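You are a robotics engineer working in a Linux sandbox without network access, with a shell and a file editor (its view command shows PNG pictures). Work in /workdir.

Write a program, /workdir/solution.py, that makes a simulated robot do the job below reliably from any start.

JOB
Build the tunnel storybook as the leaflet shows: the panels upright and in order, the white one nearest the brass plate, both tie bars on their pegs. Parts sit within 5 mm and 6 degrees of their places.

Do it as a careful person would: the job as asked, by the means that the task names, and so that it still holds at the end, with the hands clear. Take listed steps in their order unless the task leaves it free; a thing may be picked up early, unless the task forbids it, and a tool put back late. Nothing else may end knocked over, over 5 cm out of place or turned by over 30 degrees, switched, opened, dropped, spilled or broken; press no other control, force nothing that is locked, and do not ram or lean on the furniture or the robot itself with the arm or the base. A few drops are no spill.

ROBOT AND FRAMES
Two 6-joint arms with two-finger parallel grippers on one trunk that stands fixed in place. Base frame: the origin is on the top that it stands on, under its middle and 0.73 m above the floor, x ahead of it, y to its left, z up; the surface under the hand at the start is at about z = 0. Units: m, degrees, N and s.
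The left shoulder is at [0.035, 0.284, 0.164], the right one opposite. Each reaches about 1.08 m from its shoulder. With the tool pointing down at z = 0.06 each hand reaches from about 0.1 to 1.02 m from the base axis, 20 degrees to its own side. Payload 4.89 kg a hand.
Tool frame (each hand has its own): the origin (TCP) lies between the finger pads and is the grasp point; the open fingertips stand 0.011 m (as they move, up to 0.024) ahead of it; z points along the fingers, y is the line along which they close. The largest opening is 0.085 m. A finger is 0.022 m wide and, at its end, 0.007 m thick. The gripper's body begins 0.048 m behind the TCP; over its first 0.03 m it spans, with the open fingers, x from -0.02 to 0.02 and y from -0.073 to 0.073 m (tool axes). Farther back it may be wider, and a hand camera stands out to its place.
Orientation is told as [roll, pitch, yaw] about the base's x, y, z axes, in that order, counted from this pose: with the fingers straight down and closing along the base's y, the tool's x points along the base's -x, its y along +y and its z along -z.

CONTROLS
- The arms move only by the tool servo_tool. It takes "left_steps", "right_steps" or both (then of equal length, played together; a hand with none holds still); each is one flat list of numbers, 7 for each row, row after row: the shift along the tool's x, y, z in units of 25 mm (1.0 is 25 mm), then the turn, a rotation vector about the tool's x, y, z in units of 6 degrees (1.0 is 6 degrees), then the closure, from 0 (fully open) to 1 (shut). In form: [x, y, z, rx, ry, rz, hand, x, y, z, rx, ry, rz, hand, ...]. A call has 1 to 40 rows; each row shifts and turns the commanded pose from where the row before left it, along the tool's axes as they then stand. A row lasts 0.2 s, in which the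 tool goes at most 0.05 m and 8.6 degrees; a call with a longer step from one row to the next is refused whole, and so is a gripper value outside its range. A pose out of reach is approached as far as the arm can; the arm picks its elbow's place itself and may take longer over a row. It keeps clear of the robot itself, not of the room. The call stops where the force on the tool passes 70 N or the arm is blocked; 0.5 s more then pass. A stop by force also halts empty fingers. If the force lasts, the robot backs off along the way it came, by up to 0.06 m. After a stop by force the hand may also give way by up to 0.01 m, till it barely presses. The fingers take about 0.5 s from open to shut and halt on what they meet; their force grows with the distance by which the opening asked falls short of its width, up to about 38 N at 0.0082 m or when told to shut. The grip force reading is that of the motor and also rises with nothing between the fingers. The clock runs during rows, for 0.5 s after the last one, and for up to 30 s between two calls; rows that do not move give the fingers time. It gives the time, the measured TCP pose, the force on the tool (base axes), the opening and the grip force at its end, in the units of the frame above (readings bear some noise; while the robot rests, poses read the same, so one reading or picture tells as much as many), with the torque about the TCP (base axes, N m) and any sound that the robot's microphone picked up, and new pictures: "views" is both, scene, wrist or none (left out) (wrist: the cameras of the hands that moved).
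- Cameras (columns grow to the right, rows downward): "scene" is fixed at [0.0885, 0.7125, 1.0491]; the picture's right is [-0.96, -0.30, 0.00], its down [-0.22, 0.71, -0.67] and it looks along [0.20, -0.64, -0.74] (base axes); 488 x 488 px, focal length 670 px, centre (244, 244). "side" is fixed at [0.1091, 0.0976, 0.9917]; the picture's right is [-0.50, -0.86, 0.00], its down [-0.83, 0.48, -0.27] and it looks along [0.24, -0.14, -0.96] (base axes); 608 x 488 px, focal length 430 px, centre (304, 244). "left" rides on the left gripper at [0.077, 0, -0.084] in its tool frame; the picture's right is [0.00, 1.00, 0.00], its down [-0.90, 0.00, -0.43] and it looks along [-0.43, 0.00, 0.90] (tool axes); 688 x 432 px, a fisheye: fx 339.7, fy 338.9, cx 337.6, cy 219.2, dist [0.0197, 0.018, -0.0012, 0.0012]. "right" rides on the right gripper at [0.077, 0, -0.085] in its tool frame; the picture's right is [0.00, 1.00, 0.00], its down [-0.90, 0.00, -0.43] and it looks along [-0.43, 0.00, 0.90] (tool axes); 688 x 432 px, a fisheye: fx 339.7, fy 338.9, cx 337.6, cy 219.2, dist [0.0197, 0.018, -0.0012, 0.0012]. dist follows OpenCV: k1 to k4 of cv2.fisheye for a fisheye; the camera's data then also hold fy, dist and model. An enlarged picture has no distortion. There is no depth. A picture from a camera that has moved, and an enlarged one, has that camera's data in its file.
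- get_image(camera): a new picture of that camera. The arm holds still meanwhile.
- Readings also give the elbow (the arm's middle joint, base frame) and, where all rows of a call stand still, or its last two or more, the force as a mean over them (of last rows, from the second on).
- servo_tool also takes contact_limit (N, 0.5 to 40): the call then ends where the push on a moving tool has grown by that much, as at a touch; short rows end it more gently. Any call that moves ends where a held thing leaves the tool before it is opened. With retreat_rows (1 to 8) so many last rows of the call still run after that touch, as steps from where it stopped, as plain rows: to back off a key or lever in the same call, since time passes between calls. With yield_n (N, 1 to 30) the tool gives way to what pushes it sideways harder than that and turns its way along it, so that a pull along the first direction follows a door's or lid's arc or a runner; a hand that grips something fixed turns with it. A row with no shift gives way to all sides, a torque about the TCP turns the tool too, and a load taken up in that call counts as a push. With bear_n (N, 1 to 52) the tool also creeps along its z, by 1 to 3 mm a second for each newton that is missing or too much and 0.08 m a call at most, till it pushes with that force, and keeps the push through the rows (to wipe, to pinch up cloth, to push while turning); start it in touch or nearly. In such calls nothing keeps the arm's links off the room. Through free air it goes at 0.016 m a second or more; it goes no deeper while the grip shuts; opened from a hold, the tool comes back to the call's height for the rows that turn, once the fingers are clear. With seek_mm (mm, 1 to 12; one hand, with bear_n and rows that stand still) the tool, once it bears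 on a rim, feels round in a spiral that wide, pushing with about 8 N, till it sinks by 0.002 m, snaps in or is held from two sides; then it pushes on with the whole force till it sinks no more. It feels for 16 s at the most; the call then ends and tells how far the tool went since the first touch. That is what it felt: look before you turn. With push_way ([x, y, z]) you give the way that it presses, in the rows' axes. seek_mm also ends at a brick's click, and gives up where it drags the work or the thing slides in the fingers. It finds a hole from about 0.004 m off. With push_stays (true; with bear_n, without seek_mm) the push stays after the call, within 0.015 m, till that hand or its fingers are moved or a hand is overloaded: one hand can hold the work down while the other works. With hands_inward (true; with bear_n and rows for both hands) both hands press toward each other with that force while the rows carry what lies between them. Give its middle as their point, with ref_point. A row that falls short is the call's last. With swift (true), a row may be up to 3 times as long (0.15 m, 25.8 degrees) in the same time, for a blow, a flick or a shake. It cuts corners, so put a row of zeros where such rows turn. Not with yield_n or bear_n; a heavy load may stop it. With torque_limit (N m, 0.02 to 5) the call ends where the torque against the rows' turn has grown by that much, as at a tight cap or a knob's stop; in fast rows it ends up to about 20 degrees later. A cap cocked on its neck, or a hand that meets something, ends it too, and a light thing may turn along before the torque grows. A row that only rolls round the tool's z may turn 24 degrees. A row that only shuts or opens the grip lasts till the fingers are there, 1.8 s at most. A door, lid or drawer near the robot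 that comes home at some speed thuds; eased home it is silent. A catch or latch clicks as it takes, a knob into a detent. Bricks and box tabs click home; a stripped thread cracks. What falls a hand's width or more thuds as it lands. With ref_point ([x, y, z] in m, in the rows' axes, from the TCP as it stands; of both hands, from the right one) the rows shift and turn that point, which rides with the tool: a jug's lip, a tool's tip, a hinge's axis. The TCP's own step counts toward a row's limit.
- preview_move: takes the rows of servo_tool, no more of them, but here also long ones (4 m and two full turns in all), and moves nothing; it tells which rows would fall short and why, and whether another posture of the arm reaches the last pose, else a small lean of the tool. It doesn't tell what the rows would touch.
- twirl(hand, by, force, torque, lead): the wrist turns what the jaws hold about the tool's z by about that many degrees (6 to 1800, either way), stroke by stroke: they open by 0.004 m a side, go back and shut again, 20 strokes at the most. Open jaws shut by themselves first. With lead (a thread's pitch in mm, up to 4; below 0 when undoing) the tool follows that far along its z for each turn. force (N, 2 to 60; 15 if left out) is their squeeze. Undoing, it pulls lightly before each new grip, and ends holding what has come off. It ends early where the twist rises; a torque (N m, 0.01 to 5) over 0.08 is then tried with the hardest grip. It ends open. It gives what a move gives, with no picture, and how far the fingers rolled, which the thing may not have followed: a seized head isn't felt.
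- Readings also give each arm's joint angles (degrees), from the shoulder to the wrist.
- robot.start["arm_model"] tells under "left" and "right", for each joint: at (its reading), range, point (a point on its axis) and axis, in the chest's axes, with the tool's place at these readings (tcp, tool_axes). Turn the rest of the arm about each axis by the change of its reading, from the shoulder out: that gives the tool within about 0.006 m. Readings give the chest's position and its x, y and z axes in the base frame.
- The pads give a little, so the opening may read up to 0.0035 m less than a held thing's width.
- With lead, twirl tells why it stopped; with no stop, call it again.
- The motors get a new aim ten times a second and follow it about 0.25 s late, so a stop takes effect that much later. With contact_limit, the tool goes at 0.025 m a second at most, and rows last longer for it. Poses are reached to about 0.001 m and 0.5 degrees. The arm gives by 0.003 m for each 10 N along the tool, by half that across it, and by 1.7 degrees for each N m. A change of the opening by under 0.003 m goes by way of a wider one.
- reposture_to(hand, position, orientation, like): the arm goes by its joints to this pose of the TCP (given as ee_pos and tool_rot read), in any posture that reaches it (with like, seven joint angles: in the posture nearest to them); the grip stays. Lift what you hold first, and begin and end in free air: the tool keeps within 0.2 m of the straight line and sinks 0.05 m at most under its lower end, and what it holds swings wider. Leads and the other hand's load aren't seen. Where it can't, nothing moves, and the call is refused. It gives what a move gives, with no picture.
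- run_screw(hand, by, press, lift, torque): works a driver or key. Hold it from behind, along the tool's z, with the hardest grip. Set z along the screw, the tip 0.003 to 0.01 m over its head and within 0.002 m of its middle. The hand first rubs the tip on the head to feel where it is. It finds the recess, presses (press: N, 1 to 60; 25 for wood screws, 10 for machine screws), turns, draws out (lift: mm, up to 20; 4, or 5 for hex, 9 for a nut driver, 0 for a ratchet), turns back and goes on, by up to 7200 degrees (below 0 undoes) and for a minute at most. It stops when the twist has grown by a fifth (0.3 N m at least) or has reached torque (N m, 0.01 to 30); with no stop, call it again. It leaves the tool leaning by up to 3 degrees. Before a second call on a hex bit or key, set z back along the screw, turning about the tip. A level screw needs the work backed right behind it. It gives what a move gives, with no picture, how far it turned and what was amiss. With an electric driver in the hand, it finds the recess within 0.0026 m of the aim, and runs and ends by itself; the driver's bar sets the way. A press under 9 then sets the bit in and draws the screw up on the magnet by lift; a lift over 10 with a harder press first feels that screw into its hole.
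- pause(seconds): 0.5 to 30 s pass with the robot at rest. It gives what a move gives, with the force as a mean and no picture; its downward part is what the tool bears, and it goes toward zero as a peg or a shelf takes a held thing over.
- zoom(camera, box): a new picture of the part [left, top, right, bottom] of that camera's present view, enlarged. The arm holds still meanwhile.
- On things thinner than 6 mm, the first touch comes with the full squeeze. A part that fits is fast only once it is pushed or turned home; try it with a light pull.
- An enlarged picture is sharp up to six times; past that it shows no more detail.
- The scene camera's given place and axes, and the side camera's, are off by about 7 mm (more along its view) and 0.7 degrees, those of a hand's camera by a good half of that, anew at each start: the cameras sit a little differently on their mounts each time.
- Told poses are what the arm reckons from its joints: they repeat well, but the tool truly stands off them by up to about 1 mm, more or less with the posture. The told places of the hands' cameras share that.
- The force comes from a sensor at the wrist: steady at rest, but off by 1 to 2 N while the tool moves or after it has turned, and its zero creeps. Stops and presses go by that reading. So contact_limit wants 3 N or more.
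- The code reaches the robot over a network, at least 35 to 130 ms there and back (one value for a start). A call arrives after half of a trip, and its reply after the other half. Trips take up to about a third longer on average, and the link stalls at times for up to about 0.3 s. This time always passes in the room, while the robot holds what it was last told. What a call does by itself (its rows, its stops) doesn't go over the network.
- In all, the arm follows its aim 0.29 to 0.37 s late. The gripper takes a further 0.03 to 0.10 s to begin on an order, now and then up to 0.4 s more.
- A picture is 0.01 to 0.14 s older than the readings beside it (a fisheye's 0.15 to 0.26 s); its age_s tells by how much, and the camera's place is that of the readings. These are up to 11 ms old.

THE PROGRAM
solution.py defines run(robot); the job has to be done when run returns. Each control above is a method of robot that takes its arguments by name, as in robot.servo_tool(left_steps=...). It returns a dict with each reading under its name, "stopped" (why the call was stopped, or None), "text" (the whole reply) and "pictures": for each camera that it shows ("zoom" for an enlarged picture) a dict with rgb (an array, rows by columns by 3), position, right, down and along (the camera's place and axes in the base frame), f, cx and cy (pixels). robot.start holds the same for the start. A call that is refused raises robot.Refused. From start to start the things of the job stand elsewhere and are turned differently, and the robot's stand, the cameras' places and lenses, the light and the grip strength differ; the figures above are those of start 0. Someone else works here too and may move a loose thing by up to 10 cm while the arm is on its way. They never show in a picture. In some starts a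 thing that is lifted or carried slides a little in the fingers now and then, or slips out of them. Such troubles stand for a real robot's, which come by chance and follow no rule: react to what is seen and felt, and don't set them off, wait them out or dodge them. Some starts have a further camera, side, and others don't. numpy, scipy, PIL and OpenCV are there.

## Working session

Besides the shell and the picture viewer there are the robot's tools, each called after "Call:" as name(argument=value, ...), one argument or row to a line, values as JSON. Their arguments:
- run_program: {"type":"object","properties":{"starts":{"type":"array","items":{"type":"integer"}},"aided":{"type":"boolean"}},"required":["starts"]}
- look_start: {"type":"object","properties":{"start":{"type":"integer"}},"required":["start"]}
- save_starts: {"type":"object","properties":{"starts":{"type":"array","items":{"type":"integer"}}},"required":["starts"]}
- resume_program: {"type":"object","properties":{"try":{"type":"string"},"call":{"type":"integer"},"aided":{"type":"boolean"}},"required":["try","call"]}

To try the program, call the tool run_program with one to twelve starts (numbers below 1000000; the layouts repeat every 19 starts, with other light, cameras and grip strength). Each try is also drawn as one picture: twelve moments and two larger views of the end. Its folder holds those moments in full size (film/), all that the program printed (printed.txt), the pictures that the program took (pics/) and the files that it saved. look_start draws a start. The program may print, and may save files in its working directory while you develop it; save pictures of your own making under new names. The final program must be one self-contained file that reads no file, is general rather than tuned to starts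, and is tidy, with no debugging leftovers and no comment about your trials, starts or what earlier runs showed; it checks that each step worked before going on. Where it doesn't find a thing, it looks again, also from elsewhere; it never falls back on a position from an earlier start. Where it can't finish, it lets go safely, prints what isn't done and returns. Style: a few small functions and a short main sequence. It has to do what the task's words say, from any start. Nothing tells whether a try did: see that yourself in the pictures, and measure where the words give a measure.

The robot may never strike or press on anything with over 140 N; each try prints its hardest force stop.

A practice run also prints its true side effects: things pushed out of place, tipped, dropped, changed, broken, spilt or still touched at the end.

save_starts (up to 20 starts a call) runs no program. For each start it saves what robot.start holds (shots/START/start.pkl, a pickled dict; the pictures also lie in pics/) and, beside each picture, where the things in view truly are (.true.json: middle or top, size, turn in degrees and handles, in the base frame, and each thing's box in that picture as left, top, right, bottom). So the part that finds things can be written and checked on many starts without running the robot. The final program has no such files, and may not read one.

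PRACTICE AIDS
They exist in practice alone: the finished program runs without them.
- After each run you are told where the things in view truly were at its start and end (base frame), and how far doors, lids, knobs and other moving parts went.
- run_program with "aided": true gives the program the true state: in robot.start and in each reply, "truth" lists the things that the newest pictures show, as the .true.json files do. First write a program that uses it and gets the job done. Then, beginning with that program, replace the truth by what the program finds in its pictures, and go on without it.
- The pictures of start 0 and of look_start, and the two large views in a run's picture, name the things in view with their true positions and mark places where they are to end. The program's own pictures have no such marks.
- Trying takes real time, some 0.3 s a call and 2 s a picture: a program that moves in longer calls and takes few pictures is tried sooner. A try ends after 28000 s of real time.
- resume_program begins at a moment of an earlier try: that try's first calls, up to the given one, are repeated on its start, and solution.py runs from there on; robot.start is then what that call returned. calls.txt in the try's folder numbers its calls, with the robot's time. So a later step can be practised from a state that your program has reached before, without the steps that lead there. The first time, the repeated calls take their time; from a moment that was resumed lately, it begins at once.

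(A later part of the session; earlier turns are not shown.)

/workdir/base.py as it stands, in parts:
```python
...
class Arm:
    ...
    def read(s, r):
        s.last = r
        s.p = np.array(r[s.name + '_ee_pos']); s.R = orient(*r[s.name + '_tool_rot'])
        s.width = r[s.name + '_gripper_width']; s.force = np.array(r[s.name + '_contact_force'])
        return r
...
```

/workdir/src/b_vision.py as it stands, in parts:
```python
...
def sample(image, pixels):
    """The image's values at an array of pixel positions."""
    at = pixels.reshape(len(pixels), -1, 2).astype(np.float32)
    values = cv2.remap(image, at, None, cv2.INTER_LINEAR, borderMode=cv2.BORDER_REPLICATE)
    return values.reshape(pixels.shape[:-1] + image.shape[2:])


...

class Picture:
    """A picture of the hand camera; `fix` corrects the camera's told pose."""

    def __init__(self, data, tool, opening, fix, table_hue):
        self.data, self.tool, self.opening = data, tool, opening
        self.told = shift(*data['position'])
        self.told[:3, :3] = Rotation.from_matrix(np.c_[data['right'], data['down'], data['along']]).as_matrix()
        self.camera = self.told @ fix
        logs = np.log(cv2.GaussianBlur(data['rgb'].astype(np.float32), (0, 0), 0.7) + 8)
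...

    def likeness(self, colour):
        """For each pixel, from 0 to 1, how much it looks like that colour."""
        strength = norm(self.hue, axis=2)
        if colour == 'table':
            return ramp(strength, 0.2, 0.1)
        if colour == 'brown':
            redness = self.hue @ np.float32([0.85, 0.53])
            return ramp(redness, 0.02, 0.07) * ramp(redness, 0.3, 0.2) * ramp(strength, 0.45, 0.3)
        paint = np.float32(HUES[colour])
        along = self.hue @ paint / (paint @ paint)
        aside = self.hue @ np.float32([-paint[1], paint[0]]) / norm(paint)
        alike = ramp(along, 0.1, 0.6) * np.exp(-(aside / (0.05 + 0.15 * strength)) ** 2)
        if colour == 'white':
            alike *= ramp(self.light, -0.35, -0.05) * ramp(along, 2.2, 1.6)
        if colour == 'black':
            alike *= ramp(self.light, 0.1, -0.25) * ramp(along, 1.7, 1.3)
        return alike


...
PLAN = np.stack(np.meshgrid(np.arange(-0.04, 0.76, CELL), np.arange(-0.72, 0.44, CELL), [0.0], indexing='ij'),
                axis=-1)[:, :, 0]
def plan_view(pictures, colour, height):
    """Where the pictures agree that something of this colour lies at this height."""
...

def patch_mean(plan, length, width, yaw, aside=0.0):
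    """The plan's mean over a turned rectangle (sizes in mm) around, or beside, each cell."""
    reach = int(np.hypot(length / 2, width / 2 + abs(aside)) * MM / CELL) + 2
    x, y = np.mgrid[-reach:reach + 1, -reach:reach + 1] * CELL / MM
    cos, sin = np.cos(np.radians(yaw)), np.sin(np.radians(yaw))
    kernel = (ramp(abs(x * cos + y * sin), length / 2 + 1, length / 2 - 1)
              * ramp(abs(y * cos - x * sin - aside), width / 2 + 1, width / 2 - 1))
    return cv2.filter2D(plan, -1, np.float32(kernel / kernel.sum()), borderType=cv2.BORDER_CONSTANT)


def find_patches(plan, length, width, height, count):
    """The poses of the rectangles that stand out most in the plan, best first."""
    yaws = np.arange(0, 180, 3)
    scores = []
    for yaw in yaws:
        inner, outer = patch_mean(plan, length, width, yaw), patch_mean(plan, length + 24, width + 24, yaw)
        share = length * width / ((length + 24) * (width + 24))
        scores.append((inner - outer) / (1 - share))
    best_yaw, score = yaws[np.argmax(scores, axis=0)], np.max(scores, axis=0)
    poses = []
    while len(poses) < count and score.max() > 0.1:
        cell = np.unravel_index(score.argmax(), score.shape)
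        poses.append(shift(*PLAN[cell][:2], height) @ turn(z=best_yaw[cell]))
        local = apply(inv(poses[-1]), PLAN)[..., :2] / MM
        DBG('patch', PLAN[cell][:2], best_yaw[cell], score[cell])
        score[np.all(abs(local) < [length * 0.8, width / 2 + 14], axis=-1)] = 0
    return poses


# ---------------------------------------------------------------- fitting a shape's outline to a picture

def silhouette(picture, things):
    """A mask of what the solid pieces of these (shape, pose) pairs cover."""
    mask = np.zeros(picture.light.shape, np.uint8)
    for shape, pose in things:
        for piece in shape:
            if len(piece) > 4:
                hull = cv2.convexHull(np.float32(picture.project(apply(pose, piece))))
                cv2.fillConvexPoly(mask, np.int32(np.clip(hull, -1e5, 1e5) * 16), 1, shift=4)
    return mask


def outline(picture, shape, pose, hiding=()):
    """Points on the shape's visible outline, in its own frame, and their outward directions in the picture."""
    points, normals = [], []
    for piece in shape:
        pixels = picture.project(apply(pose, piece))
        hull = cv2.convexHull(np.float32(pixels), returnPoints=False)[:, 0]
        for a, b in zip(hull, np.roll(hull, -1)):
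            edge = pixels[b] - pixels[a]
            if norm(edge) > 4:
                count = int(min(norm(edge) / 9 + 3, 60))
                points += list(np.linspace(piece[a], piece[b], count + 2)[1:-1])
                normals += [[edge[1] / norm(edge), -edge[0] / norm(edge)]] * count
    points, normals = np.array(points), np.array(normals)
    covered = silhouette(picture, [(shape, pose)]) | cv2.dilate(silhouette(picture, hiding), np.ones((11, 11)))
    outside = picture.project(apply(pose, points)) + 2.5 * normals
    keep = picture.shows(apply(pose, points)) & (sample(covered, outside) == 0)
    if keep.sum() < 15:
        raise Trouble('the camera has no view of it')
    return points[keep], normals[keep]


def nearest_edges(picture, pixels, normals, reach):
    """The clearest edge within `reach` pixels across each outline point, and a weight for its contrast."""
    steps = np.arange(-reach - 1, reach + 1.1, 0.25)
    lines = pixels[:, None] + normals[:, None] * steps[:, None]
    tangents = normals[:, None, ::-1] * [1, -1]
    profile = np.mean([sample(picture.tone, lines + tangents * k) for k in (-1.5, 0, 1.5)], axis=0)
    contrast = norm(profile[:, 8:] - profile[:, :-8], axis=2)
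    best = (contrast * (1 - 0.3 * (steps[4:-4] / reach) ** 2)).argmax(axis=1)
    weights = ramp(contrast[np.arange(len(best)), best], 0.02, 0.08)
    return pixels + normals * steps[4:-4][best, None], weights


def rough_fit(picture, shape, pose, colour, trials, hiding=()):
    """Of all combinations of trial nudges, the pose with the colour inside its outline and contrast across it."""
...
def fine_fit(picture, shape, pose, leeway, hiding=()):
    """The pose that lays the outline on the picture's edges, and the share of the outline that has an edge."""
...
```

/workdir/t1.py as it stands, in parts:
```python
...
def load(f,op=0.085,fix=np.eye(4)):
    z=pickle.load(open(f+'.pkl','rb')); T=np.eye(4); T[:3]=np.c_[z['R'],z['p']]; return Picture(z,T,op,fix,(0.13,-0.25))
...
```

View /workdir/runs/009_start0/film.png

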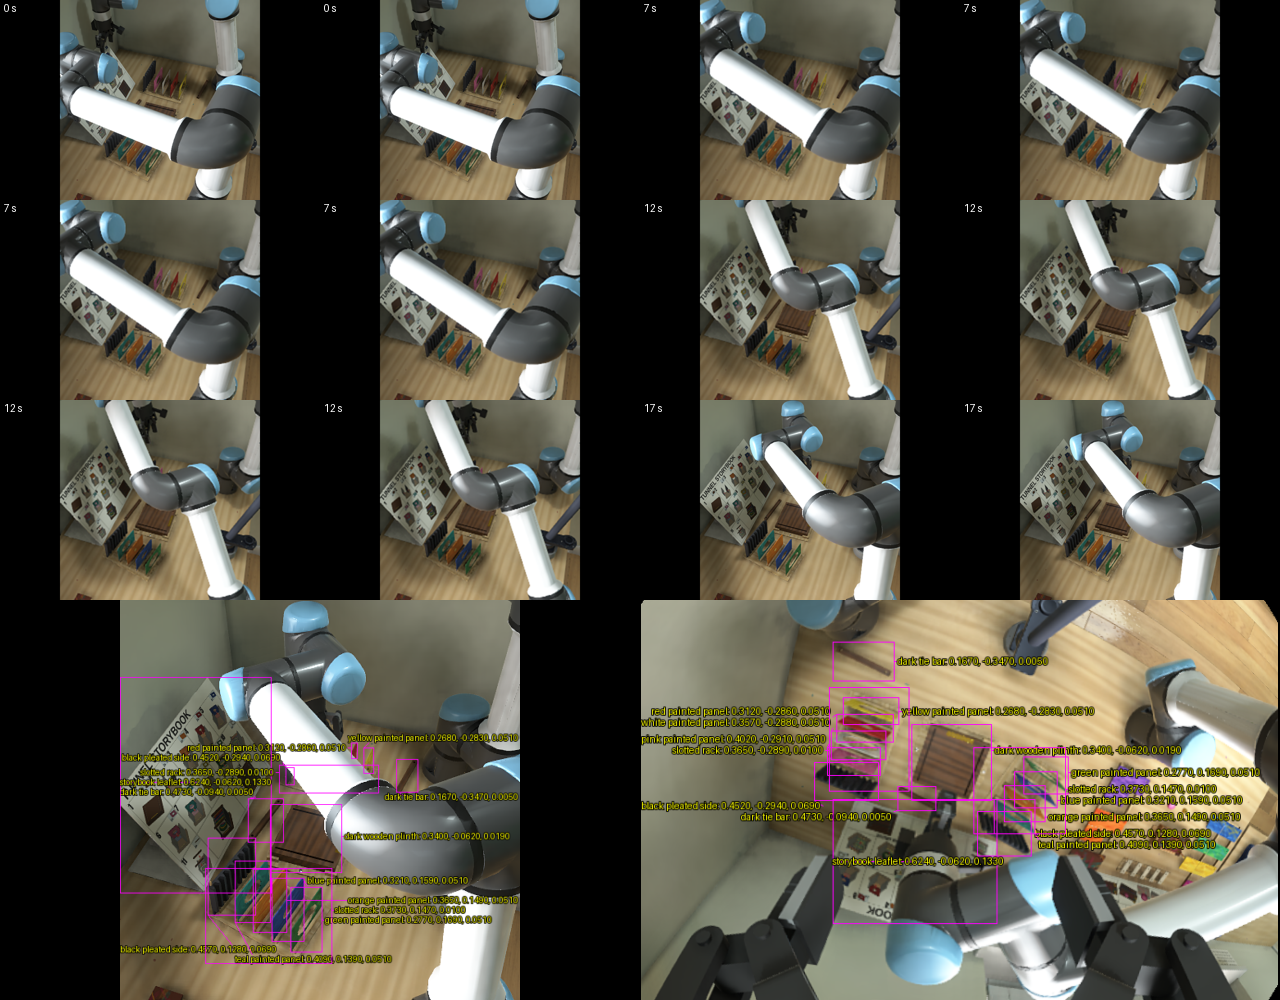

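```bash
cd /workdir; ls runs/009_start0/pics | head; cat runs/009_start0/pics/$(ls runs/009_start0/pics | grep -v true | grep json | tail -1); echo; mkdir -p old; cp src/* old/
cat > src/a_head.py <<'E'
"""Builds the tunnel storybook with the left arm, guided by its hand camera and its force sensor."""
import itertools
from collections import namedtuple

import cv2
import numpy as np
from numpy.linalg import inv, norm
from scipy.optimize import least_squares
from scipy.spatial.transform import Rotation

MM = 0.001


class Trouble(Exception):
    """A step did not work."""


# ---------------------------------------------------------------- poses (4 x 4 matrices; metres and degrees)

def shift(x=0.0, y=0.0, z=0.0):
    pose = np.eye(4)
    pose[:3, 3] = x, y, z
    return pose


def turn(x=0.0, y=0.0, z=0.0):
    pose = np.eye(4)
    pose[:3, :3] = cv2.Rodrigues(np.radians([x, y, z]))[0]
    return pose


def frame(position, axes):
    return shift(*position) @ turn(*turn_of(np.transpose(axes)))


def turn_of(pose):
    return Rotation.from_matrix(pose[:3, :3]).as_rotvec(degrees=True)


def nudge(six):
    """A small change of pose: a shift in mm and a turn in degrees."""
    return shift(*np.multiply(six[:3], MM)) @ turn(*six[3:])


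def difference(pose, other):
    """The nudge that leads from one pose to the other."""
    change = inv(pose) @ other
    return np.r_[change[:3, 3] / MM, turn_of(change)]


def apply(pose, points):
    return np.asarray(points) @ pose[:3, :3].T + pose[:3, 3]


def raised(pose, height):
    return shift(z=max(0, height - pose[2, 3])) @ pose


def tool_at(x, y, z, pitch=0.0, yaw=0.0):
    return shift(x, y, z) @ turn(z=yaw) @ turn(y=pitch) @ DOWN


DOWN = turn(y=180)


# ---------------------------------------------------------------- the kit and the hand
# A part's frame lies in the middle of its top, with x along it, y to its front and z up.
# A shape is a list of convex pieces, each given by its corners (written in mm).

def block(xs, ys, zs):
    return np.array(list(itertools.product(xs, ys, zs)), float) * MM


def pleat(x):
    corners = np.vstack([block((x - 6.6, x + 6.6), [2.4], (-94, -6)), block((x - 4, x + 4), [2.4], [0]),
                         block((x - 2.9, x + 2.9), [11.6], (-94, -6)), block((x - 1.6, x + 1.6), [10.6], [0])])
    return np.clip(corners, [-71 * MM, -1, -1], [71 * MM, 1, 1])


def peg(x):
    return np.array([[x + radius * np.cos(a), radius * np.sin(a), z] for a in np.arange(10) * np.pi / 5
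                     for radius, z in ((2.5, 0), (2.5, 9), (1, 14))]) * MM


def fingers(opening):
    """The fingers' shape in the tool's frame, at an opening in mm."""
    gap, back = opening / 2, 13 * (opening / 85) ** 3
    return [block((-x, x), (side * inner, side * outer), (low - back, high - back)) for side in (-1, 1)
            for x, inner, outer, low, high in ((11.5, gap, gap + 9, 12, 25), (11.5, gap, gap + 14, -16, 12),
                                               (20, gap + 1, gap / 2 + 42, -36, -12),
                                               (20, gap / 2 + 5, gap / 4 + 64, -80, -36))]


WRIST = [block((-45, 45), (-45, 45), (-160, -80)), block((45, 105), (-45, 45), (-130, -72))]
PLINTH_TOP = [block((-78, 78), (-78, 78), [0])]
SLOTS = [block((-71.35, 71.35), (y - 2.47, y + 2.47), [0]) for y in (-63.25, 63.25)]
BRASS_PLATE = block(range(-71, -64, 2), range(-25, 26, 5), [0])

# In mm: the size; how high the top is where the part is laid out; where the fingertips go; the opening of the
# fingers as they come and as they let go.
Kind = namedtuple('Kind', 'shape length width height top grip opening release')
PLINTH = Kind(PLINTH_TOP + SLOTS, 156, 156, 26, 32, None, None, None)
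SIDE = Kind([block((-71, 71), (-2.4, 2.4), (-112, 0)), block((-69.5, 69.5), (-1.4, 1.4), (-114, -112)),
             *map(pleat, (-67, *range(-51, 52, 17), 67)), peg(-65), peg(65)], 142, 14, 114, 119, (4.6, -26), 38, 26)
PANEL = Kind([np.vstack([block((-55.5, 55.5), (-1.15, 1.15), (-92, 0)),
                         block((-59.3, 59.3), (-1.15, 1.15), (-87, -5))])], 118, 2.3, 92, 97, (0, -22), 22, 6)
BAR = Kind([block((-74, 74), (-7, 7), (-10, 0))], 148, 14, 10, 10, (0, -8.5), 28, 22)

LEAFLET_ORDER = ['orange', 'red', 'blue', 'pink', 'teal', 'yellow', 'green', 'white']  # back to front

# Each paint's hue as (log red/green, log blue/green), less that of the table.
HUES = {'orange': (0.42, -0.62), 'red': (0.85, 0.1), 'blue': (-0.36, 0.8), 'pink': (0.43, 0.47),
        'teal': (-0.75, 0.19), 'yellow': (0.1, -0.8), 'green': (-0.74, -0.24), 'white': (-0.1, 0.19),
        'black': (-0.16, 0.32)}


class Part:
    """A part of the kit: `place` is where it belongs in the plinth's frame, `pose` where it was last seen."""

    def __init__(self, name, kind, colour, place=None):
        self.name, self.kind, self.colour, self.place = name, kind, colour, place
        self.pose, self.built = None, False


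def leaflet_parts():
    """The parts in the order of the leaflet's steps. The plinth's x points away from its brass plate."""
    return ([Part(name + ' side', SIDE, 'black', nudge([0, y, 94, 0, 0, yaw]))
             for name, y, yaw in (('left', 63.25, 180), ('right', -63.25, 0))]
            + [Part(colour + ' panel', PANEL, colour, nudge([59.5 - 17 * groove, 0, 92, 0, 0, 90]))
               for groove, colour in enumerate(LEAFLET_ORDER)]
            + [Part(name + ' tie bar', BAR, 'brown', nudge([x, 0, 104, 0, 0, 90]))
               for name, x in (('back', 65), ('front', -65))])


E
python - <<'E'
s=open('/workdir/src/b_vision.py').read()
a=s.index('class Picture:'); b=s.index('    def likeness')
s=s[:a]+'''def told_pose(data):
    return frame(data['position'], [data['right'], data['down'], data['along']])


def project(data, camera, points):
    """The pixels at which a camera with this lens data and this pose sees the points."""
    local = apply(inv(camera), points)
    scale = 1 / np.maximum(local[..., 2:], MM)
    if data.get('model') == 'fisheye':
        radius = np.maximum(norm(local[..., :2], axis=-1, keepdims=True), 1e-9)
        angle = np.arctan2(radius, local[..., 2:])
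        scale = angle * np.polyval([*data['dist'][::-1], 1], angle ** 2) / radius
    return local[..., :2] * scale * [data['f'], data.get('fy', data['f'])] + [data['cx'] - 0.5, data['cy'] - 0.5]


def hidden(viewpoint, points, things):
    """Which points lie behind a piece of these (shape, pose) pairs."""
    behind = np.zeros(points.shape[:-1], bool)
    for shape, pose in things:
        origin = apply(inv(pose), viewpoint)
        slopes = np.float32(1 / np.moveaxis(apply(inv(pose), points) - origin + 1e-12, -1, 0))
        for piece in shape:
            ends = np.float32([piece.min(axis=0), piece.max(axis=0)] - origin)
            first, second = (np.einsum('i,i...->i...', end, slopes) for end in ends)
            enter, leave = np.minimum(first, second).max(axis=0), np.maximum(first, second).min(axis=0)
            behind |= (enter < leave) & (enter > 0) & (enter < 0.995)
    return behind


def hue_and_light(rgb):
    logs = np.log(cv2.GaussianBlur(np.float32(rgb), (0, 0), 0.7) + 8)
    return logs[..., ::2] - logs[..., 1:2], logs.mean(axis=2)


class Picture:
    """A picture with its camera's pose and what stands in its view; hue and light are relative to the table's."""

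    def __init__(self, data, camera, table_hue, things):
        self.data, self.camera, self.things = data, camera, things
        hue, light = hue_and_light(data['rgb'])
        self.hue = hue - np.float32(table_hue)
        self.light = light - np.average(light, weights=(self.likeness('table') + 0.001) * np.exp(2 * light))
        self.tone = np.dstack([self.hue, 0.6 * self.light])

    def project(self, points):
        return project(self.data, self.camera, points)

    def shows(self, points):
        pixels = self.project(points)
        inside = np.all((pixels > 3) & (pixels < np.array(self.light.shape[::-1]) - 4), axis=-1)
        return inside & ~hidden(self.camera[:3, 3], points, self.things)

'''+s[b:]
s=s.replace("        DBG('patch', PLAN[cell][:2], best_yaw[cell], score[cell])\n","")
open('/workdir/src/b_vision.py','w').write(s)
E
cat > t3.py <<'E'
import pickle,time
exec(open('src/a_head.py').read()+open('src/b_vision.py').read())
X=np.load('X.npy'); ims=[]
for f,op,fix in [('runs/009_start0/A',85,np.eye(4)),('runs/006_start1/bar0',29.5,X),('runs/006_start1/side1',14,X),('runs/006_start1/bluez',2.3,X)]:
    z=pickle.load(open(f+'.pkl','rb')); T=np.eye(4); T[:3]=np.c_[z['R'],z['p']]
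    p=Picture(z,told_pose(z)@fix,(0.13,-0.25),[(fingers(op),T)])
    P=apply(T,np.stack(np.meshgrid(np.arange(-.3,.1,.002),np.arange(-.4,.4,.002),[.08]),-1)[:,:,0]); t0=time.time(); h=hidden(p.camera[:3,3],P,p.things); print(time.time()-t0,h.size)
    im=np.ascontiguousarray(z['rgb'][...,::-1])
    for u in p.project(P[h]): cv2.circle(im,np.int32(u),0,(0,255,0),-1)
    ims.append(cv2.resize(im,(688,432)))
cv2.imwrite('pics/a.png',np.vstack([np.hstack(ims[:2]),np.hstack(ims[2:])]))
E
python t3.py
```

```text
000_left.json
000_left.png
000_right.json
000_right.png
000_scene.json
000_scene.png
000_side.json
000_side.png
005_left.json
005_left.png
{"position": [0.3588, -0.0022, 0.3852], "right": [1.0, 0.0003, 0.001], "down": [-0.0001, -0.9031, 0.4295], "along": [0.001, -0.4295, -0.9031], "f": 339.7, "cx": 337.6, "cy": 219.2, "fy": 338.9, "dist": [0.0197, 0.018, -0.0012, 0.0012], "model": "fisheye", "age_s": 0.185}
0.049393653869628906 80000
0.04862070083618164 80000
0.04958486557006836 80000
0.049776315689086914 80000
```

View /workdir/pics/a.png

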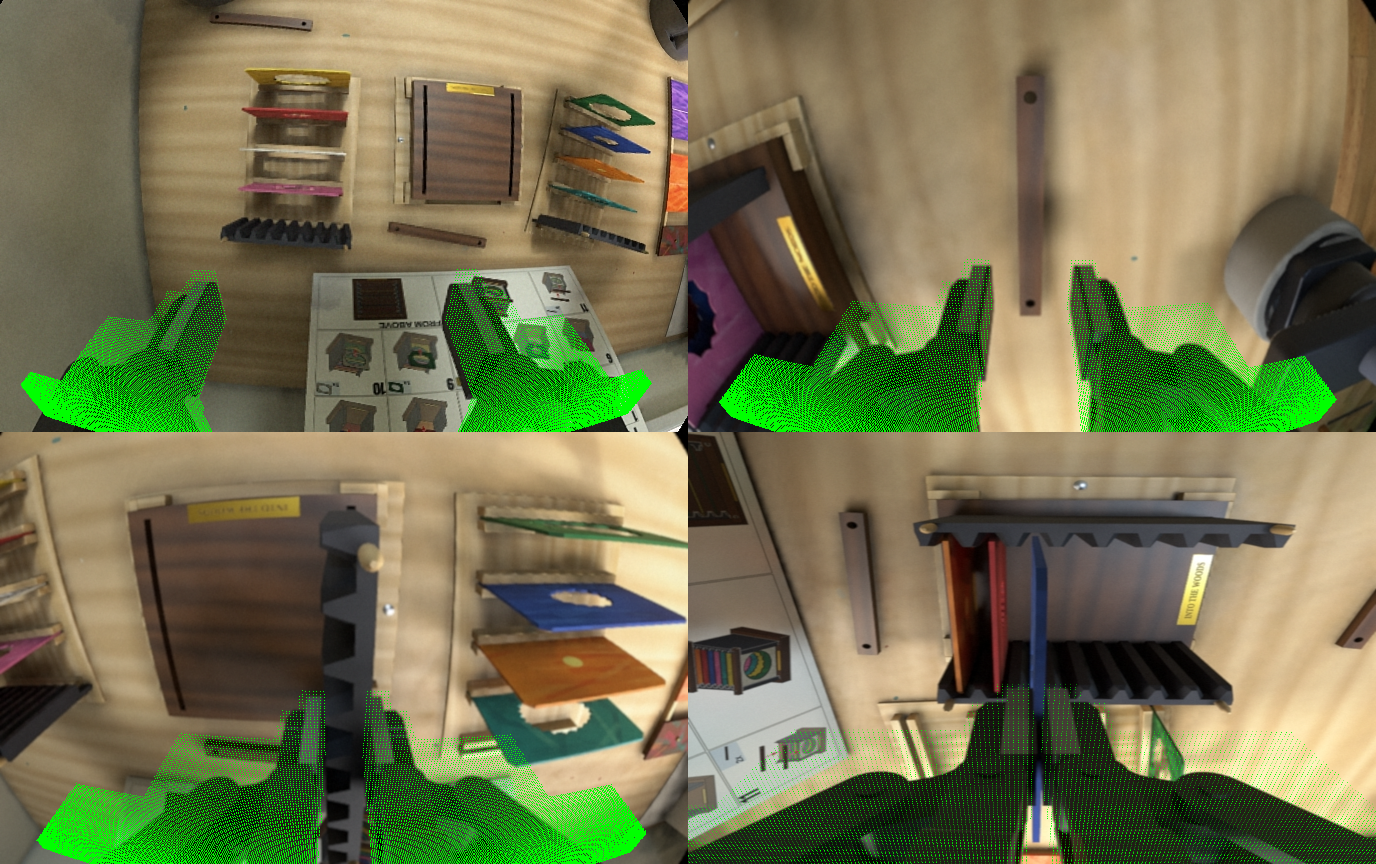

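```bash
cd /workdir; python - <<'E'
s=open('/workdir/src/a_head.py').read()
a=s.index("    gap, back = opening"); b=s.index("WRIST =")
s=s[:a]+'''    gap, back = opening / 2, 13 * (opening / 85) ** 3
    sections = [(11.5, gap, gap + 8, 12, 24), (11.5, gap, gap + 14, -20, 12), (20, gap + 2.5, gap + 27, -35, -20),
                (20, gap + 2.5, gap / 2 + 48, -50, -35), (20, gap / 2 + 5, gap / 4 + 64, -80, -50)]
    return [block((-x, x), (side * inner, side * outer), (root - back, tip - back))
            for side in (-1, 1) for x, inner, outer, root, tip in sections]


'''+s[b:]
open('/workdir/src/a_head.py','w').write(s)
s=open('/workdir/src/b_vision.py').read()
a=s.index("def silhouette"); b=s.index("def nearest_edges")
s=s[:a]+'''def outline(picture, shape, pose):
    """Points on the shape's visible outline, in its own frame, and their outward directions in the picture."""
    points, normals, covered = [], [], np.zeros(picture.light.shape, np.uint8)
    for piece in shape:
        pixels = picture.project(apply(pose, piece))
        hull = cv2.convexHull(np.float32(pixels), returnPoints=False)[:, 0]
        if len(piece) > 4:
            cv2.fillConvexPoly(covered, np.int32(np.clip(pixels[hull], -1e5, 1e5) * 16), 1, shift=4)
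        for a, b in zip(hull, np.roll(hull, -1)):
            edge = pixels[b] - pixels[a]
            if norm(edge) > 4:
                count = int(min(norm(edge) / 9 + 3, 60))
                points += list(np.linspace(piece[a], piece[b], count + 2)[1:-1])
                normals += [[edge[1] / norm(edge), -edge[0] / norm(edge)]] * count
    if len(points) > 15:
        points, normals = np.array(points), np.array(normals)
        outside = picture.project(apply(pose, points)) + 2.5 * normals
        keep = picture.shows(apply(pose, points)) & (sample(covered, outside) == 0)
        if keep.sum() > 15:
            return points[keep], normals[keep]
    raise Trouble('the camera has no view of it')


'''+s[b:]
s=s.replace(", hiding=()","").replace(", hiding)",")")
open('/workdir/src/b_vision.py','w').write(s)
E
cat > src/c_arm.py <<'E'


# ---------------------------------------------------------------- the arm and its camera

class Arm:
    """Moves one arm. Rows are relative, so `pose` keeps track of the pose that was last commanded."""

    def __init__(self, robot, name):
        self.robot, self.name, self.reply, self.closure = robot, name, robot.start, 0.0
        self.root = np.add(robot.start['arm_model'][name]['point'][0], robot.start['chest position'])
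        self.pose = self.measured()

    def measured(self):
        roll, pitch, yaw = self.reply[self.name + '_tool_rot']
        return shift(*self.reply[self.name + '_ee_pos']) @ turn(z=yaw) @ turn(y=pitch) @ turn(x=roll) @ DOWN

    def opening(self):
        return self.reply[self.name + '_gripper_width'] / MM

    def holds(self):
        return self.closure == 1 and self.opening() > 1

    def posture(self, pose):
        """The first joint's angle, how far the arm stretches and how far the last joint turns."""
        wrist, offset = apply(pose, [0, 0, -0.242]) - self.root, np.copysign(0.134, self.root[1])
        bearing = np.arctan2(wrist[1], wrist[0]) + np.arcsin(np.clip(offset / norm(wrist[:2]), -1, 1))
        across = np.array([-np.sin(bearing), np.cos(bearing), 0])
        link = np.cross(pose[:3, 2], across)
        link /= norm(link)
        twist = np.arccos(np.clip(-pose[:3, 0] @ link, -1, 1))
        return np.degrees(bearing), norm(wrist - 0.1 * link + offset * across), np.degrees(twist)

    def numbers(self, pose):
        """Position, lean and yaw, with the yaw counted so that no path crosses the last joint's stop."""
        axis = np.cross([0, 0, -1], pose[:3, 2])
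        lean = axis * np.degrees(np.arctan2(norm(axis), -pose[2, 2])) / max(norm(axis), 1e-9)
        yaw, bearing = turn_of(turn(*-lean) @ pose @ DOWN)[2], self.posture(pose)[0]
        return np.r_[pose[:3, 3], lean[:2], (yaw - bearing + 180) % 360 - 180 + bearing]

    def path(self, goals, step, swing):
        poses = [self.pose]
        for goal in goals:
            a, b = self.numbers(poses[-1]), self.numbers(goal)
            count = int(max(norm(b[:3] - a[:3]) / step, norm(b[3:] - a[3:]) / swing)) + 1
            poses += [shift(*q[:3]) @ turn(*q[3:5]) @ turn(z=q[5]) @ DOWN for q in np.linspace(a, b, count + 1)[1:]]
        return poses

    def rows(self, poses):
        rows = [[*difference(a, b) / [25, 25, 25, 6, 6, 6], self.closure] for a, b in zip(poses, poses[1:])]
        return {self.name + '_steps': np.ravel(rows).tolist()}

    def reaches(self, *goals):
        if any(stretch > 0.805 or twist > 168 for _, stretch, twist in map(self.posture, goals)):
            return False
        return 'every row is in reach' in self.robot.preview_move(**self.rows(self.path(goals, 0.15, 30)))['text']

    def play(self, poses, **options):
        """Goes through the poses; returns why the arm stopped early, or None."""
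        self.reply = self.robot.servo_tool(**self.rows(poses), **options)
        self.pose = self.measured() if self.reply['stopped'] else poses[-1]
        return self.reply['stopped']

    def move(self, *goals, step=0.04):
        poses = self.path([*goals, goals[-1]], step, 7.5)
        for first in range(0, len(poses) - 1, 40):
            if self.play(poses[first:first + 41]):
                raise Trouble(self.reply['stopped'])
        miss = difference(self.pose, self.measured())
        self.pose = self.pose @ nudge(miss * (1 if norm(miss) > 2.5 else 0.25))

    def touch(self, goal, force):
        """Goes slowly to the goal; returns whether something stopped the hand on the way."""
        return bool(self.play(self.path([goal], 0.01, 3), contact_limit=force))

    def open_to(self, opening):
        self.closure = 1 - opening / 85
        self.play([self.pose] * 3)


class Eye:
    """The hand's camera; `fix` corrects its told pose."""

    def __init__(self, robot, arm):
        self.robot, self.arm, self.lens = robot, arm, robot.start['pictures'][arm.name]
        self.mount = inv(arm.pose) @ told_pose(self.lens)
        self.fix, self.table_hue = np.eye(4), None

    def develop(self, data, things):
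        if self.table_hue is None:
            table = project(data, told_pose(data), PLAN[100:280:3, 200:460:3])
            self.table_hue = np.median(sample(hue_and_light(data['rgb'])[0], table), axis=(0, 1))
        tool = told_pose(data) @ inv(self.mount)
        return Picture(data, told_pose(data) @ self.fix, self.table_hue,
                       [(fingers(self.arm.opening() - 3), tool), *things])

    def tool_in(self, picture):
        return picture.camera @ inv(self.mount @ self.fix)

    def wide(self):
        return self.develop(self.robot.get_image(camera=self.arm.name)['pictures'][self.arm.name], [])

    def close_up(self, points, things=()):
        pixels = project(self.lens, self.arm.pose @ self.mount @ self.fix, points)
        box = np.clip([pixels.min(axis=0) - 35, pixels.max(axis=0) + 35], 0, self.lens['rgb'].shape[1::-1])
        reply = self.robot.zoom(camera=self.arm.name, box=box.astype(int).ravel().tolist())
        return self.develop(reply['pictures']['zoom'], things)

    def aimed_at(self, point, distance, pitch, yaw):
        """The tool's pose from which the camera sees the point just above the fingertips."""
        return tool_at(*point, pitch, yaw) @ shift(*-apply(self.mount, [0, -0.15 * distance, distance]))
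E
cat > src/d_job.py <<'E'


# ---------------------------------------------------------------- finding the plinth and the parts

OVERVIEWS = [(0.44, 0.15, 0.40, 15), (0.30, 0.02, 0.36, 5), (0.34, -0.12, 0.36, 28), (0.42, -0.24, 0.36, 15),
             (0.52, -0.08, 0.36, 35)]  # x, y, z, pitch
CLEAR_HEIGHT = 0.165  # what is carried passes over the book and the racks at this height


def span(reach, step):
    return np.arange(-reach, reach + step / 2, step)


class Job:
    """The arm, its camera and what is known of the table."""

    def __init__(self, robot):
        self.arm, self.other_arm = Arm(robot, 'left'), Arm(robot, 'right')
        self.eye = Eye(robot, self.arm)
        self.plinth, self.parts = Part('plinth', PLINTH, 'brown'), leaflet_parts()

    def goal(self, part):
        return self.plinth.pose @ part.place

    def around(self, part):
        """The (shape, pose) pairs of all known things but this part."""
        return [(other.kind.shape, other.pose) for other in [self.plinth, *self.parts]
                if other is not part and other.pose is not None]


def make_room(job):
    job.arm.move(raised(job.arm.pose, 0.40), tool_at(*OVERVIEWS[0]))
    job.other_arm.move(raised(job.other_arm.pose, 0.42), tool_at(0.42, -0.22, 0.6), tool_at(0.18, -0.115, 0.69, 0, 20))


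def overview(job, yaw=0):
    pictures = []
    job.arm.open_to(85)
    for view in OVERVIEWS:
        if job.arm.reaches(tool_at(*view) @ turn(z=yaw)):
            job.arm.move(tool_at(*view) @ turn(z=yaw))
            pictures.append(job.eye.wide())
    return pictures


def footprint(part, margin):
    local = apply(inv(part.pose), PLAN)[..., :2] / MM
    return np.all(abs(local) < np.divide([part.kind.length, part.kind.width], 2) + margin, axis=-1)


def candidates(job, part, pictures):
    """Where the overview suggests that the part is, likeliest first, with its front toward the robot."""
    kind, height = part.kind, (part.kind.top - min(part.kind.height / 5, 5)) * MM
    allowed = np.ones(PLAN.shape[:2], bool)
    if part is not job.plinth:
        allowed = footprint(job.plinth, 320) & ~footprint(job.plinth, 12)
        for other in job.parts:
            if other is not part and other.pose is not None and (other.colour == part.colour or kind is BAR):
                allowed &= ~footprint(other, 12 if other.colour == part.colour else 25)
    poses = find_patches(plan_view(pictures, part.colour, height), allowed, kind.length, max(kind.width, 4))
    return [raised(pose, kind.top * MM) for pose in poses]


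def fit_plinth(picture, pose):
    pose, score = rough_fit(picture, PLINTH_TOP, pose, 'brown', [span(15, 1.5), span(15, 1.5), [0], [0], [0], span(4, 1)])
    quarters = [pose @ turn(z=yaw) for yaw in (0, 90, 180, 270)]
    pose = max(quarters, key=lambda quarter: sample(picture.light, picture.project(apply(quarter, BRASS_PLATE))).mean())
    pose, score = rough_fit(picture, PLINTH.shape, pose, 'brown', [span(6, 1), span(6, 1), span(6, 3), [0], [0], span(1, 0.5)])
    return fine_fit(picture, PLINTH.shape, pose, np.array([5, 5, 5, 2, 2, 2]))


def calibrate(job, guess):
    """Fits the camera's mounting error and the plinth's pose to the plinth's edges, seen from several sides."""
    eye, sights = job.eye, []
    for pitch, yaw in ((20, 0), (20, 80), (0, 80), (0, 0), (0, -90), (20, -90)):
        job.arm.move(eye.aimed_at(guess[:3, 3], 0.26, pitch, yaw))
        picture = eye.close_up(apply(guess, PLINTH_TOP[0]))
        pose, share = fit_plinth(picture, guess)
        if share > 0.5:
            points, normals = outline(picture, PLINTH.shape, pose)
            edges, weights = nearest_edges(picture, picture.project(apply(pose, points)), normals, 2.5)
            sights.append((picture, points, normals * weights[:, None], edges))
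            guess = shift(*pose[:2, 3], guess[2, 3]) @ turn(z=turn_of(pose)[2])

    def unpack(values):
        return nudge(values[:6]), guess @ nudge([*values[6:9], 0, 0, values[9]])

    def misses(values):
        fix, plinth = unpack(values)
        return np.concatenate([((project(seen.data, seen.camera @ fix, apply(plinth, points)) - edges) * normals).sum(1)
                               for seen, points, normals, edges in sights] + [values / 10])

    if len(sights) < 5:
        raise Trouble('the plinth was not recognised')
    eye.fix, job.plinth.pose = unpack(least_squares(misses, np.zeros(10), loss='soft_l1').x)


def survey(job):
    pictures = overview(job)
    calibrate(job, candidates(job, job.plinth, pictures)[0])
    for picture in pictures:
        picture.camera = picture.camera @ job.eye.fix
    for part in job.parts:
        part.pose = next(iter(candidates(job, part, pictures)), None)
E
python - <<'E'
s=open('/workdir/src/b_vision.py').read()
a=s.index("def find_patches"); b=s.index("# ---------------------------------------------------------------- fitting")
s=s[:a]+'''def find_patches(plan, allowed, length, width):
    """The poses of the three rectangles that stand out most in the allowed part of the plan, best first."""
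    score, heading = np.zeros_like(plan), np.zeros_like(plan)
    share = length * width / ((length + 24) * (width + 24))
    for yaw in range(0, 180, 3):
        inner, outer = patch_mean(plan, length, width, yaw), patch_mean(plan, length + 24, width + 24, yaw)
        contrast = allowed * (inner - outer) / (1 - share)
        heading[contrast > score] = yaw
        score = np.maximum(score, contrast)
    poses = []
    while len(poses) < 3 and score.max() > 0.1:
        cell = np.unravel_index(score.argmax(), score.shape)
        poses.append(shift(*PLAN[cell]) @ turn(z=heading[cell]))
        local = apply(inv(poses[-1]), PLAN)[..., :2] / MM
        score[np.all(abs(local) < [length * 0.8, width / 2 + 14], axis=-1)] = 0
    return poses


'''+s[b:]
s=s.replace("def patch_mean(plan, length, width, yaw, aside=0.0):","def patch_mean(plan, length, width, yaw):").replace("around, or beside, each","around each").replace(" + abs(aside))",")").replace(" - aside)",")")
open('/workdir/src/b_vision.py','w').write(s)
E
cat > src/z_debug.py <<'E'


# ---- development only
import pickle, time, traceback
np.set_printoptions(precision=1, suppress=True, linewidth=200)
class D: f=None; truth={}; pics=[]; rec=[]; t=0; job=None; n=0
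def LOG(*a): print(*a, file=D.f, flush=True)
def note(r):
    D.t=r.get('t',D.t); by={}
    for t in r.get('truth') or []:
        if 'centre' in t and any(w in t['name'] for w in('painted','pleated','tie bar','plinth','slotted','storybook')): by.setdefault(t['name'],[]).append(t)
    for n,ts in by.items():
        old=D.truth.get(n,[]); k=2 if any(w in n for w in('pleated','tie bar','slotted')) else 1
        if len(ts)<k:
            old=[o for o in old if norm(np.subtract(o['centre'],ts[0]['centre']))>0.004]
            old.sort(key=lambda o:-norm(np.subtract(o['centre'],ts[0]['centre']))); ts=ts+old[:1]
        D.truth[n]=ts
class Spy:
    def __init__(s,r): s.r=r; s.start=r.start; s.Refused=r.Refused; note(r.start)
    def __getattr__(s,n):
        def call(**k):
            r=getattr(s.r,n)(**k); D.n+=1; note(r)
            for p in (r.get('pictures') or {}).values(): p['call']=D.n; p['truth']=r.get('truth')
            if r.get('stopped') and 'changed by as much' not in r['stopped']: LOG('   STOP',D.n,r['stopped'])
            for l in r['text'].split('\n'):
                if any(w in l for w in('sound','heard','thud','click')): LOG('   SOUND',D.n,l[:200])
            return r
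        return call
def true_of(part,pose):
    key={id(SIDE):'pleated',id(BAR):'tie bar',id(PLINTH):'plinth'}.get(id(part.kind),part.colour+' painted')
    ts=[t for n,v in D.truth.items() if key in n for t in v]
    if not ts or pose is None: return None
    c=apply(pose,np.array({id(SIDE):[0,4.55,-50],id(BAR):[0,0,-5],id(PLINTH):[0,0,-13]}.get(id(part.kind),[0,0,-46]))*MM)
    t=min(ts,key=lambda t:norm(c-t['centre'])); yaw=np.degrees(np.arctan2(pose[1,0],pose[0,0]))
    return np.r_[(c-t['centre'])@pose[:3,:3]/MM,(yaw-t['yaw']+45)%90-45]
def wrap(name,after):
    f=globals()[name]
    def g(*a,**k):
        try: r=f(*a,**k)
        except Trouble as e: LOG('  !',D.n,name,e); raise
        after(r,*a); return r
    globals()[name]=g
def pic_id(p):
    if not hasattr(p,'i'):
        p.i=p.data['call']; pickle.dump((p.data,p.camera,D.job.eye.table_hue,p.things),open('p%d.pkl'%p.i,'wb'))
    return p.i
def _rough(r,p,shape,pose,col,trials): D.rec.append(('rough',pic_id(p),shape,pose,col,trials,r)); LOG('     rough',pic_id(p),col,'%.2f'%r[1],difference(pose,r[0]))
def _fine(r,p,shape,pose,lee): D.rec.append(('fine',pic_id(p),shape,pose,lee,r)); LOG('     fine ',pic_id(p),'%.2f'%r[1],difference(pose,r[0]))
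def _cand(r,job,part,pics): D.rec.append(('cand',[pic_id(p) for p in pics])); LOG('  cand',part.name,*[true_of(part,p) for p in r])
wrap('rough_fit',_rough); wrap('fine_fit',_fine); wrap('candidates',_cand)
wrap('calibrate',lambda r,job,g:LOG(' calib',difference(np.eye(4),job.eye.fix),true_of(job.plinth,job.plinth.pose),'hue %.2f %.2f'%tuple(job.eye.table_hue)))
#MORE
_Job=Job
def Job(robot): D.job=_Job(robot); return D.job
_run=run
def run(robot):
    D.f=open('o.txt','w'); t0=time.time()
    try: _run(Spy(robot))
    except Exception: LOG(traceback.format_exc()); raise
    finally:
        LOG('END calls',D.n,'t',D.t,'real %d'%(time.time()-t0),'cpu %d'%time.process_time()); pickle.dump((D.rec,D.job.eye.fix,D.job.plinth.pose,D.truth,D.job.eye.mount),open('rec.pkl','wb'))
E
cat > src/y_test.py <<'E'
def run(robot):
    job=Job(robot); make_room(job); survey(job)
E
cat src/a_head.py src/b_vision.py src/c_arm.py src/d_job.py src/y_test.py src/z_debug.py > solution.py; python -c "import solution"; df -h . | tail -1
```

```text
/dev/vda        252G  1.7G   80G   3% /
```

Call:
run_program(
  starts=[0,2,3,7],
  aided=true,
)

```text
start 0: the program ran to its end; ended at 32 s after 24 calls; force stops 0; side effects: none; picture: runs/010_start0/film.png
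truly, at the start (base frame, m): black pleated side middle [0.457, 0.128, 0.069], turned 167.0 degrees; black pleated side middle [0.452, -0.294, 0.069], turned 176.0 degrees; white painted panel middle [0.357, -0.288, 0.051], turned -94.0 degrees; green painted panel middle [0.277, 0.169, 0.051], turned -103.0 degrees; yellow painted panel middle [0.268, -0.283, 0.051], turned -94.0 degrees; teal painted panel middle [0.409, 0.139, 0.051], turned -103.0 degrees; pink painted panel middle [0.402, -0.291, 0.051], turned -94.0 degrees; blue painted panel middle [0.321, 0.159, 0.051], turned -103.0 degrees; red painted panel middle [0.312, -0.286, 0.051], turned -94.0 degrees; orange painted panel middle [0.365, 0.149, 0.051], turned -103.0 degrees; dark tie bar middle [0.167, -0.347, 0.005], turned 80.0 degrees; dark tie bar middle [0.473, -0.094, 0.005], turned 80.0 degrees; storybook leaflet middle [0.624, -0.062, 0.133], turned -90.0 degrees; slotted rack middle [0.373, 0.147, 0.01], turned -103.0 degrees; slotted rack middle [0.365, -0.289, 0.01], turned -94.0 degrees; brown front cover middle [0.49, 0.442, 0.014], turned -90.0 degrees
truly, at the end (base frame, m): black pleated side middle [0.457, 0.128, 0.069], turned 167.0 degrees; black pleated side middle [0.452, -0.294, 0.069], turned 176.0 degrees; white painted panel middle [0.357, -0.288, 0.051], turned -94.0 degrees; green painted panel middle [0.277, 0.169, 0.051], turned -103.0 degrees; yellow painted panel middle [0.268, -0.283, 0.051], turned -94.0 degrees; teal painted panel middle [0.409, 0.139, 0.051], turned -103.0 degrees; pink painted panel middle [0.402, -0.291, 0.051], turned -94.0 degrees; blue painted panel middle [0.321, 0.159, 0.051], turned -103.0 degrees; red painted panel middle [0.312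, -0.286, 0.051], turned -94.0 degrees; orange painted panel middle [0.365, 0.149, 0.051], turned -103.0 degrees; dark tie bar middle [0.167, -0.347, 0.005], turned 80.0 degrees; dark tie bar middle [0.473, -0.094, 0.005], turned 80.0 degrees; dark wooden plinth middle [0.34, -0.062, 0.019], turned -90.0 degrees; slotted rack middle [0.365, -0.289, 0.01], turned -94.0 degrees; storybook leaflet middle [0.624, -0.062, 0.133], turned -90.0 degrees; slotted rack middle [0.373, 0.147, 0.01], turned -103.0 degrees

start 2: the program ran to its end; ended at 33 s after 24 calls; force stops 0; side effects: none; picture: runs/010_start2/film.png
truly, at the start (base frame, m): black pleated side middle [0.33, 0.039, 0.069], turned 177.0 degrees; black pleated side middle [0.403, -0.39, 0.069], turned -163.0 degrees; white painted panel middle [0.312, -0.417, 0.051], turned -73.0 degrees; green painted panel middle [0.146, 0.05, 0.051], turned -93.0 degrees; yellow painted panel middle [0.226, -0.442, 0.051], turned -73.0 degrees; teal painted panel middle [0.281, 0.042, 0.051], turned -93.0 degrees; pink painted panel middle [0.355, -0.404, 0.051], turned -73.0 degrees; blue painted panel middle [0.191, 0.047, 0.051], turned -93.0 degrees; red painted panel middle [0.269, -0.429, 0.051], turned -73.0 degrees; orange painted panel middle [0.236, 0.045, 0.051], turned -93.0 degrees; dark tie bar middle [0.096, -0.151, 0.005], turned -2.0 degrees; dark tie bar middle [0.419, -0.152, 0.005], turned -72.0 degrees; storybook leaflet middle [0.572, -0.192, 0.133], turned -92.0 degrees; slotted rack middle [0.32, -0.414, 0.01], turned -73.0 degrees; slotted rack middle [0.244, 0.044, 0.01], turned -93.0 degrees; brown front cover middle [0.44, 0.342, 0.014], turned -90.0 degrees
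truly, at the end (base frame, m): black pleated side middle [0.33, 0.039, 0.069], turned 177.0 degrees; black pleated side middle [0.403, -0.39, 0.069], turned -163.0 degrees; white painted panel middle [0.312, -0.417, 0.051], turned -73.0 degrees; green painted panel middle [0.146, 0.05, 0.051], turned -93.0 degrees; yellow painted panel middle [0.226, -0.442, 0.051], turned -73.0 degrees; teal painted panel middle [0.281, 0.042, 0.051], turned -93.0 degrees; pink painted panel middle [0.355, -0.404, 0.051], turned -73.0 degrees; blue painted panel middle [0.191, 0.047, 0.051], turned -93.0 degrees; red painted panel middle [0.269, -0.429, 0.051], turned -73.0 degrees; orange painted panel middle [0.236, 0.045, 0.051], turned -93.0 degrees; dark tie bar middle [0.096, -0.151, 0.005], turned -2.0 degrees; dark tie bar middle [0.419, -0.152, 0.005], turned -72.0 degrees; dark wooden plinth middle [0.29, -0.162, 0.019], turned -90.0 degrees; slotted rack middle [0.32, -0.414, 0.01], turned -73.0 degrees; storybook leaflet middle [0.572, -0.192, 0.133], turned -92.0 degrees; slotted rack middle [0.244, 0.044, 0.01], turned -93.0 degrees
truly, parts that move: orange page flap turns from 180 (shut) to 0 (open) degrees: -0 at the start, -0 to -0 on the way, -0 at the end

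start 3: the program ran to its end; ended at 35 s after 24 calls; force stops 0; side effects: none; picture: runs/010_start3/film.png
truly, at the start (base frame, m): black pleated side middle [0.514, 0.127, 0.069], turned 173.0 degrees; black pleated side middle [0.403, -0.319, 0.069], turned -156.0 degrees; white painted panel middle [0.316, -0.357, 0.051], turned -66.0 degrees; green painted panel middle [0.33, 0.149, 0.051], turned -97.0 degrees; yellow painted panel middle [0.234, -0.393, 0.051], turned -66.0 degrees; teal painted panel middle [0.464, 0.133, 0.051], turned -97.0 degrees; pink painted panel middle [0.357, -0.339, 0.051], turned -66.0 degrees; blue painted panel middle [0.375, 0.143, 0.051], turned -97.0 degrees; red painted panel middle [0.275, -0.375, 0.051], turned -66.0 degrees; orange painted panel middle [0.42, 0.138, 0.051], turned -97.0 degrees; dark tie bar middle [0.212, -0.079, 0.005], turned -179.0 degrees; dark tie bar middle [0.534, -0.178, 0.005], turned -92.0 degrees; storybook leaflet middle [0.674, -0.112, 0.133], turned -90.0 degrees; slotted rack middle [0.428, 0.137, 0.01], turned -97.0 degrees; orange page flap middle [0.455, 0.37, 0.012], turned to -0.0 degrees (shut 180.0, open 0.0); brown front cover middle [0.54, 0.392, 0.014], turned -90.0 degrees
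truly, at the end (base frame, m): black pleated side middle [0.514, 0.127, 0.069], turned 173.0 degrees; black pleated side middle [0.403, -0.319, 0.069], turned -156.0 degrees; white painted panel middle [0.316, -0.357, 0.051], turned -66.0 degrees; green painted panel middle [0.33, 0.149, 0.051], turned -97.0 degrees; yellow painted panel middle [0.234, -0.393, 0.051], turned -66.0 degrees; teal painted panel middle [0.464, 0.133, 0.051], turned -97.0 degrees; pink painted panel middle [0.357, -0.339, 0.051], turned -66.0 degrees; blue painted panel middle [0.375, 0.143, 0.051], turned -97.0 degrees; red painted panel middle [0.275, -0.375, 0.051], turned -66.0 degrees; orange painted panel middle [0.42, 0.138, 0.051], turned -97.0 degrees; dark tie bar middle [0.212, -0.079, 0.005], turned -179.0 degrees; dark tie bar middle [0.534, -0.178, 0.005], turned -92.0 degrees; dark wooden plinth middle [0.39, -0.112, 0.019], turned -90.0 degrees; slotted rack middle [0.324, -0.353, 0.01], turned -66.0 degrees; storybook leaflet middle [0.674, -0.112, 0.133], turned -90.0 degrees; slotted rack middle [0.428, 0.137, 0.01], turned -97.0 degrees
truly, parts that move: orange page flap turns from 180 (shut) to 0 (open) degrees: -0 at the start, -0 to -0 on the way, -0 at the end

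start 7: the program ran to its end; ended at 34 s after 24 calls; force stops 0; side effects: none; picture: runs/010_start7/film.png
truly, at the start (base frame, m): black pleated side middle [0.449, 0.186, 0.069], turned -169.0 degrees; black pleated side middle [0.376, -0.261, 0.069], turned -154.0 degrees; white painted panel middle [0.291, -0.303, 0.051], turned -64.0 degrees; green painted panel middle [0.267, 0.152, 0.051], turned -79.0 degrees; yellow painted panel middle [0.21, -0.343, 0.051], turned -64.0 degrees; teal painted panel middle [0.4, 0.177, 0.051], turned -79.0 degrees; pink painted panel middle [0.331, -0.283, 0.051], turned -64.0 degrees; blue painted panel middle [0.311, 0.16, 0.051], turned -79.0 degrees; red painted panel middle [0.25, -0.323, 0.051], turned -64.0 degrees; orange painted panel middle [0.356, 0.168, 0.051], turned -79.0 degrees; dark tie bar middle [0.193, -0.043, 0.005], turned -90.0 degrees; dark tie bar middle [0.483, -0.103, 0.005], turned -102.0 degrees; storybook leaflet middle [0.617, -0.106, 0.133], turned -90.0 degrees; dark wooden plinth middle [0.34, -0.062, 0.019], turned -90.0 degrees; brown front cover middle [0.49, 0.442, 0.014], turned -90.0 degrees; slotted rack middle [0.298, -0.3, 0.01], turned -64.0 degrees
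truly, at the end (base frame, m): black pleated side middle [0.449, 0.186, 0.069], turned -169.0 degrees; black pleated side middle [0.376, -0.261, 0.069], turned -154.0 degrees; white painted panel middle [0.291, -0.303, 0.051], turned -64.0 degrees; green painted panel middle [0.267, 0.152, 0.051], turned -79.0 degrees; yellow painted panel middle [0.21, -0.343, 0.051], turned -64.0 degrees; teal painted panel middle [0.4, 0.177, 0.051], turned -79.0 degrees; pink painted panel middle [0.331, -0.283, 0.051], turned -64.0 degrees; blue painted panel middle [0.311, 0.16, 0.051], turned -79.0 degrees; red painted panel middle [0.25, -0.323, 0.051], turned -64.0 degrees; orange painted panel middle [0.356, 0.168, 0.051], turned -79.0 degrees; dark tie bar middle [0.193, -0.043, 0.005], turned -90.0 degrees; dark tie bar middle [0.483, -0.103, 0.005], turned -102.0 degrees; dark wooden plinth middle [0.34, -0.062, 0.019], turned -90.0 degrees; slotted rack middle [0.298, -0.3, 0.01], turned -64.0 degrees; storybook leaflet middle [0.617, -0.106, 0.133], turned -90.0 degrees; slotted rack middle [0.363, 0.17, 0.01], turned -79.0 degrees
```

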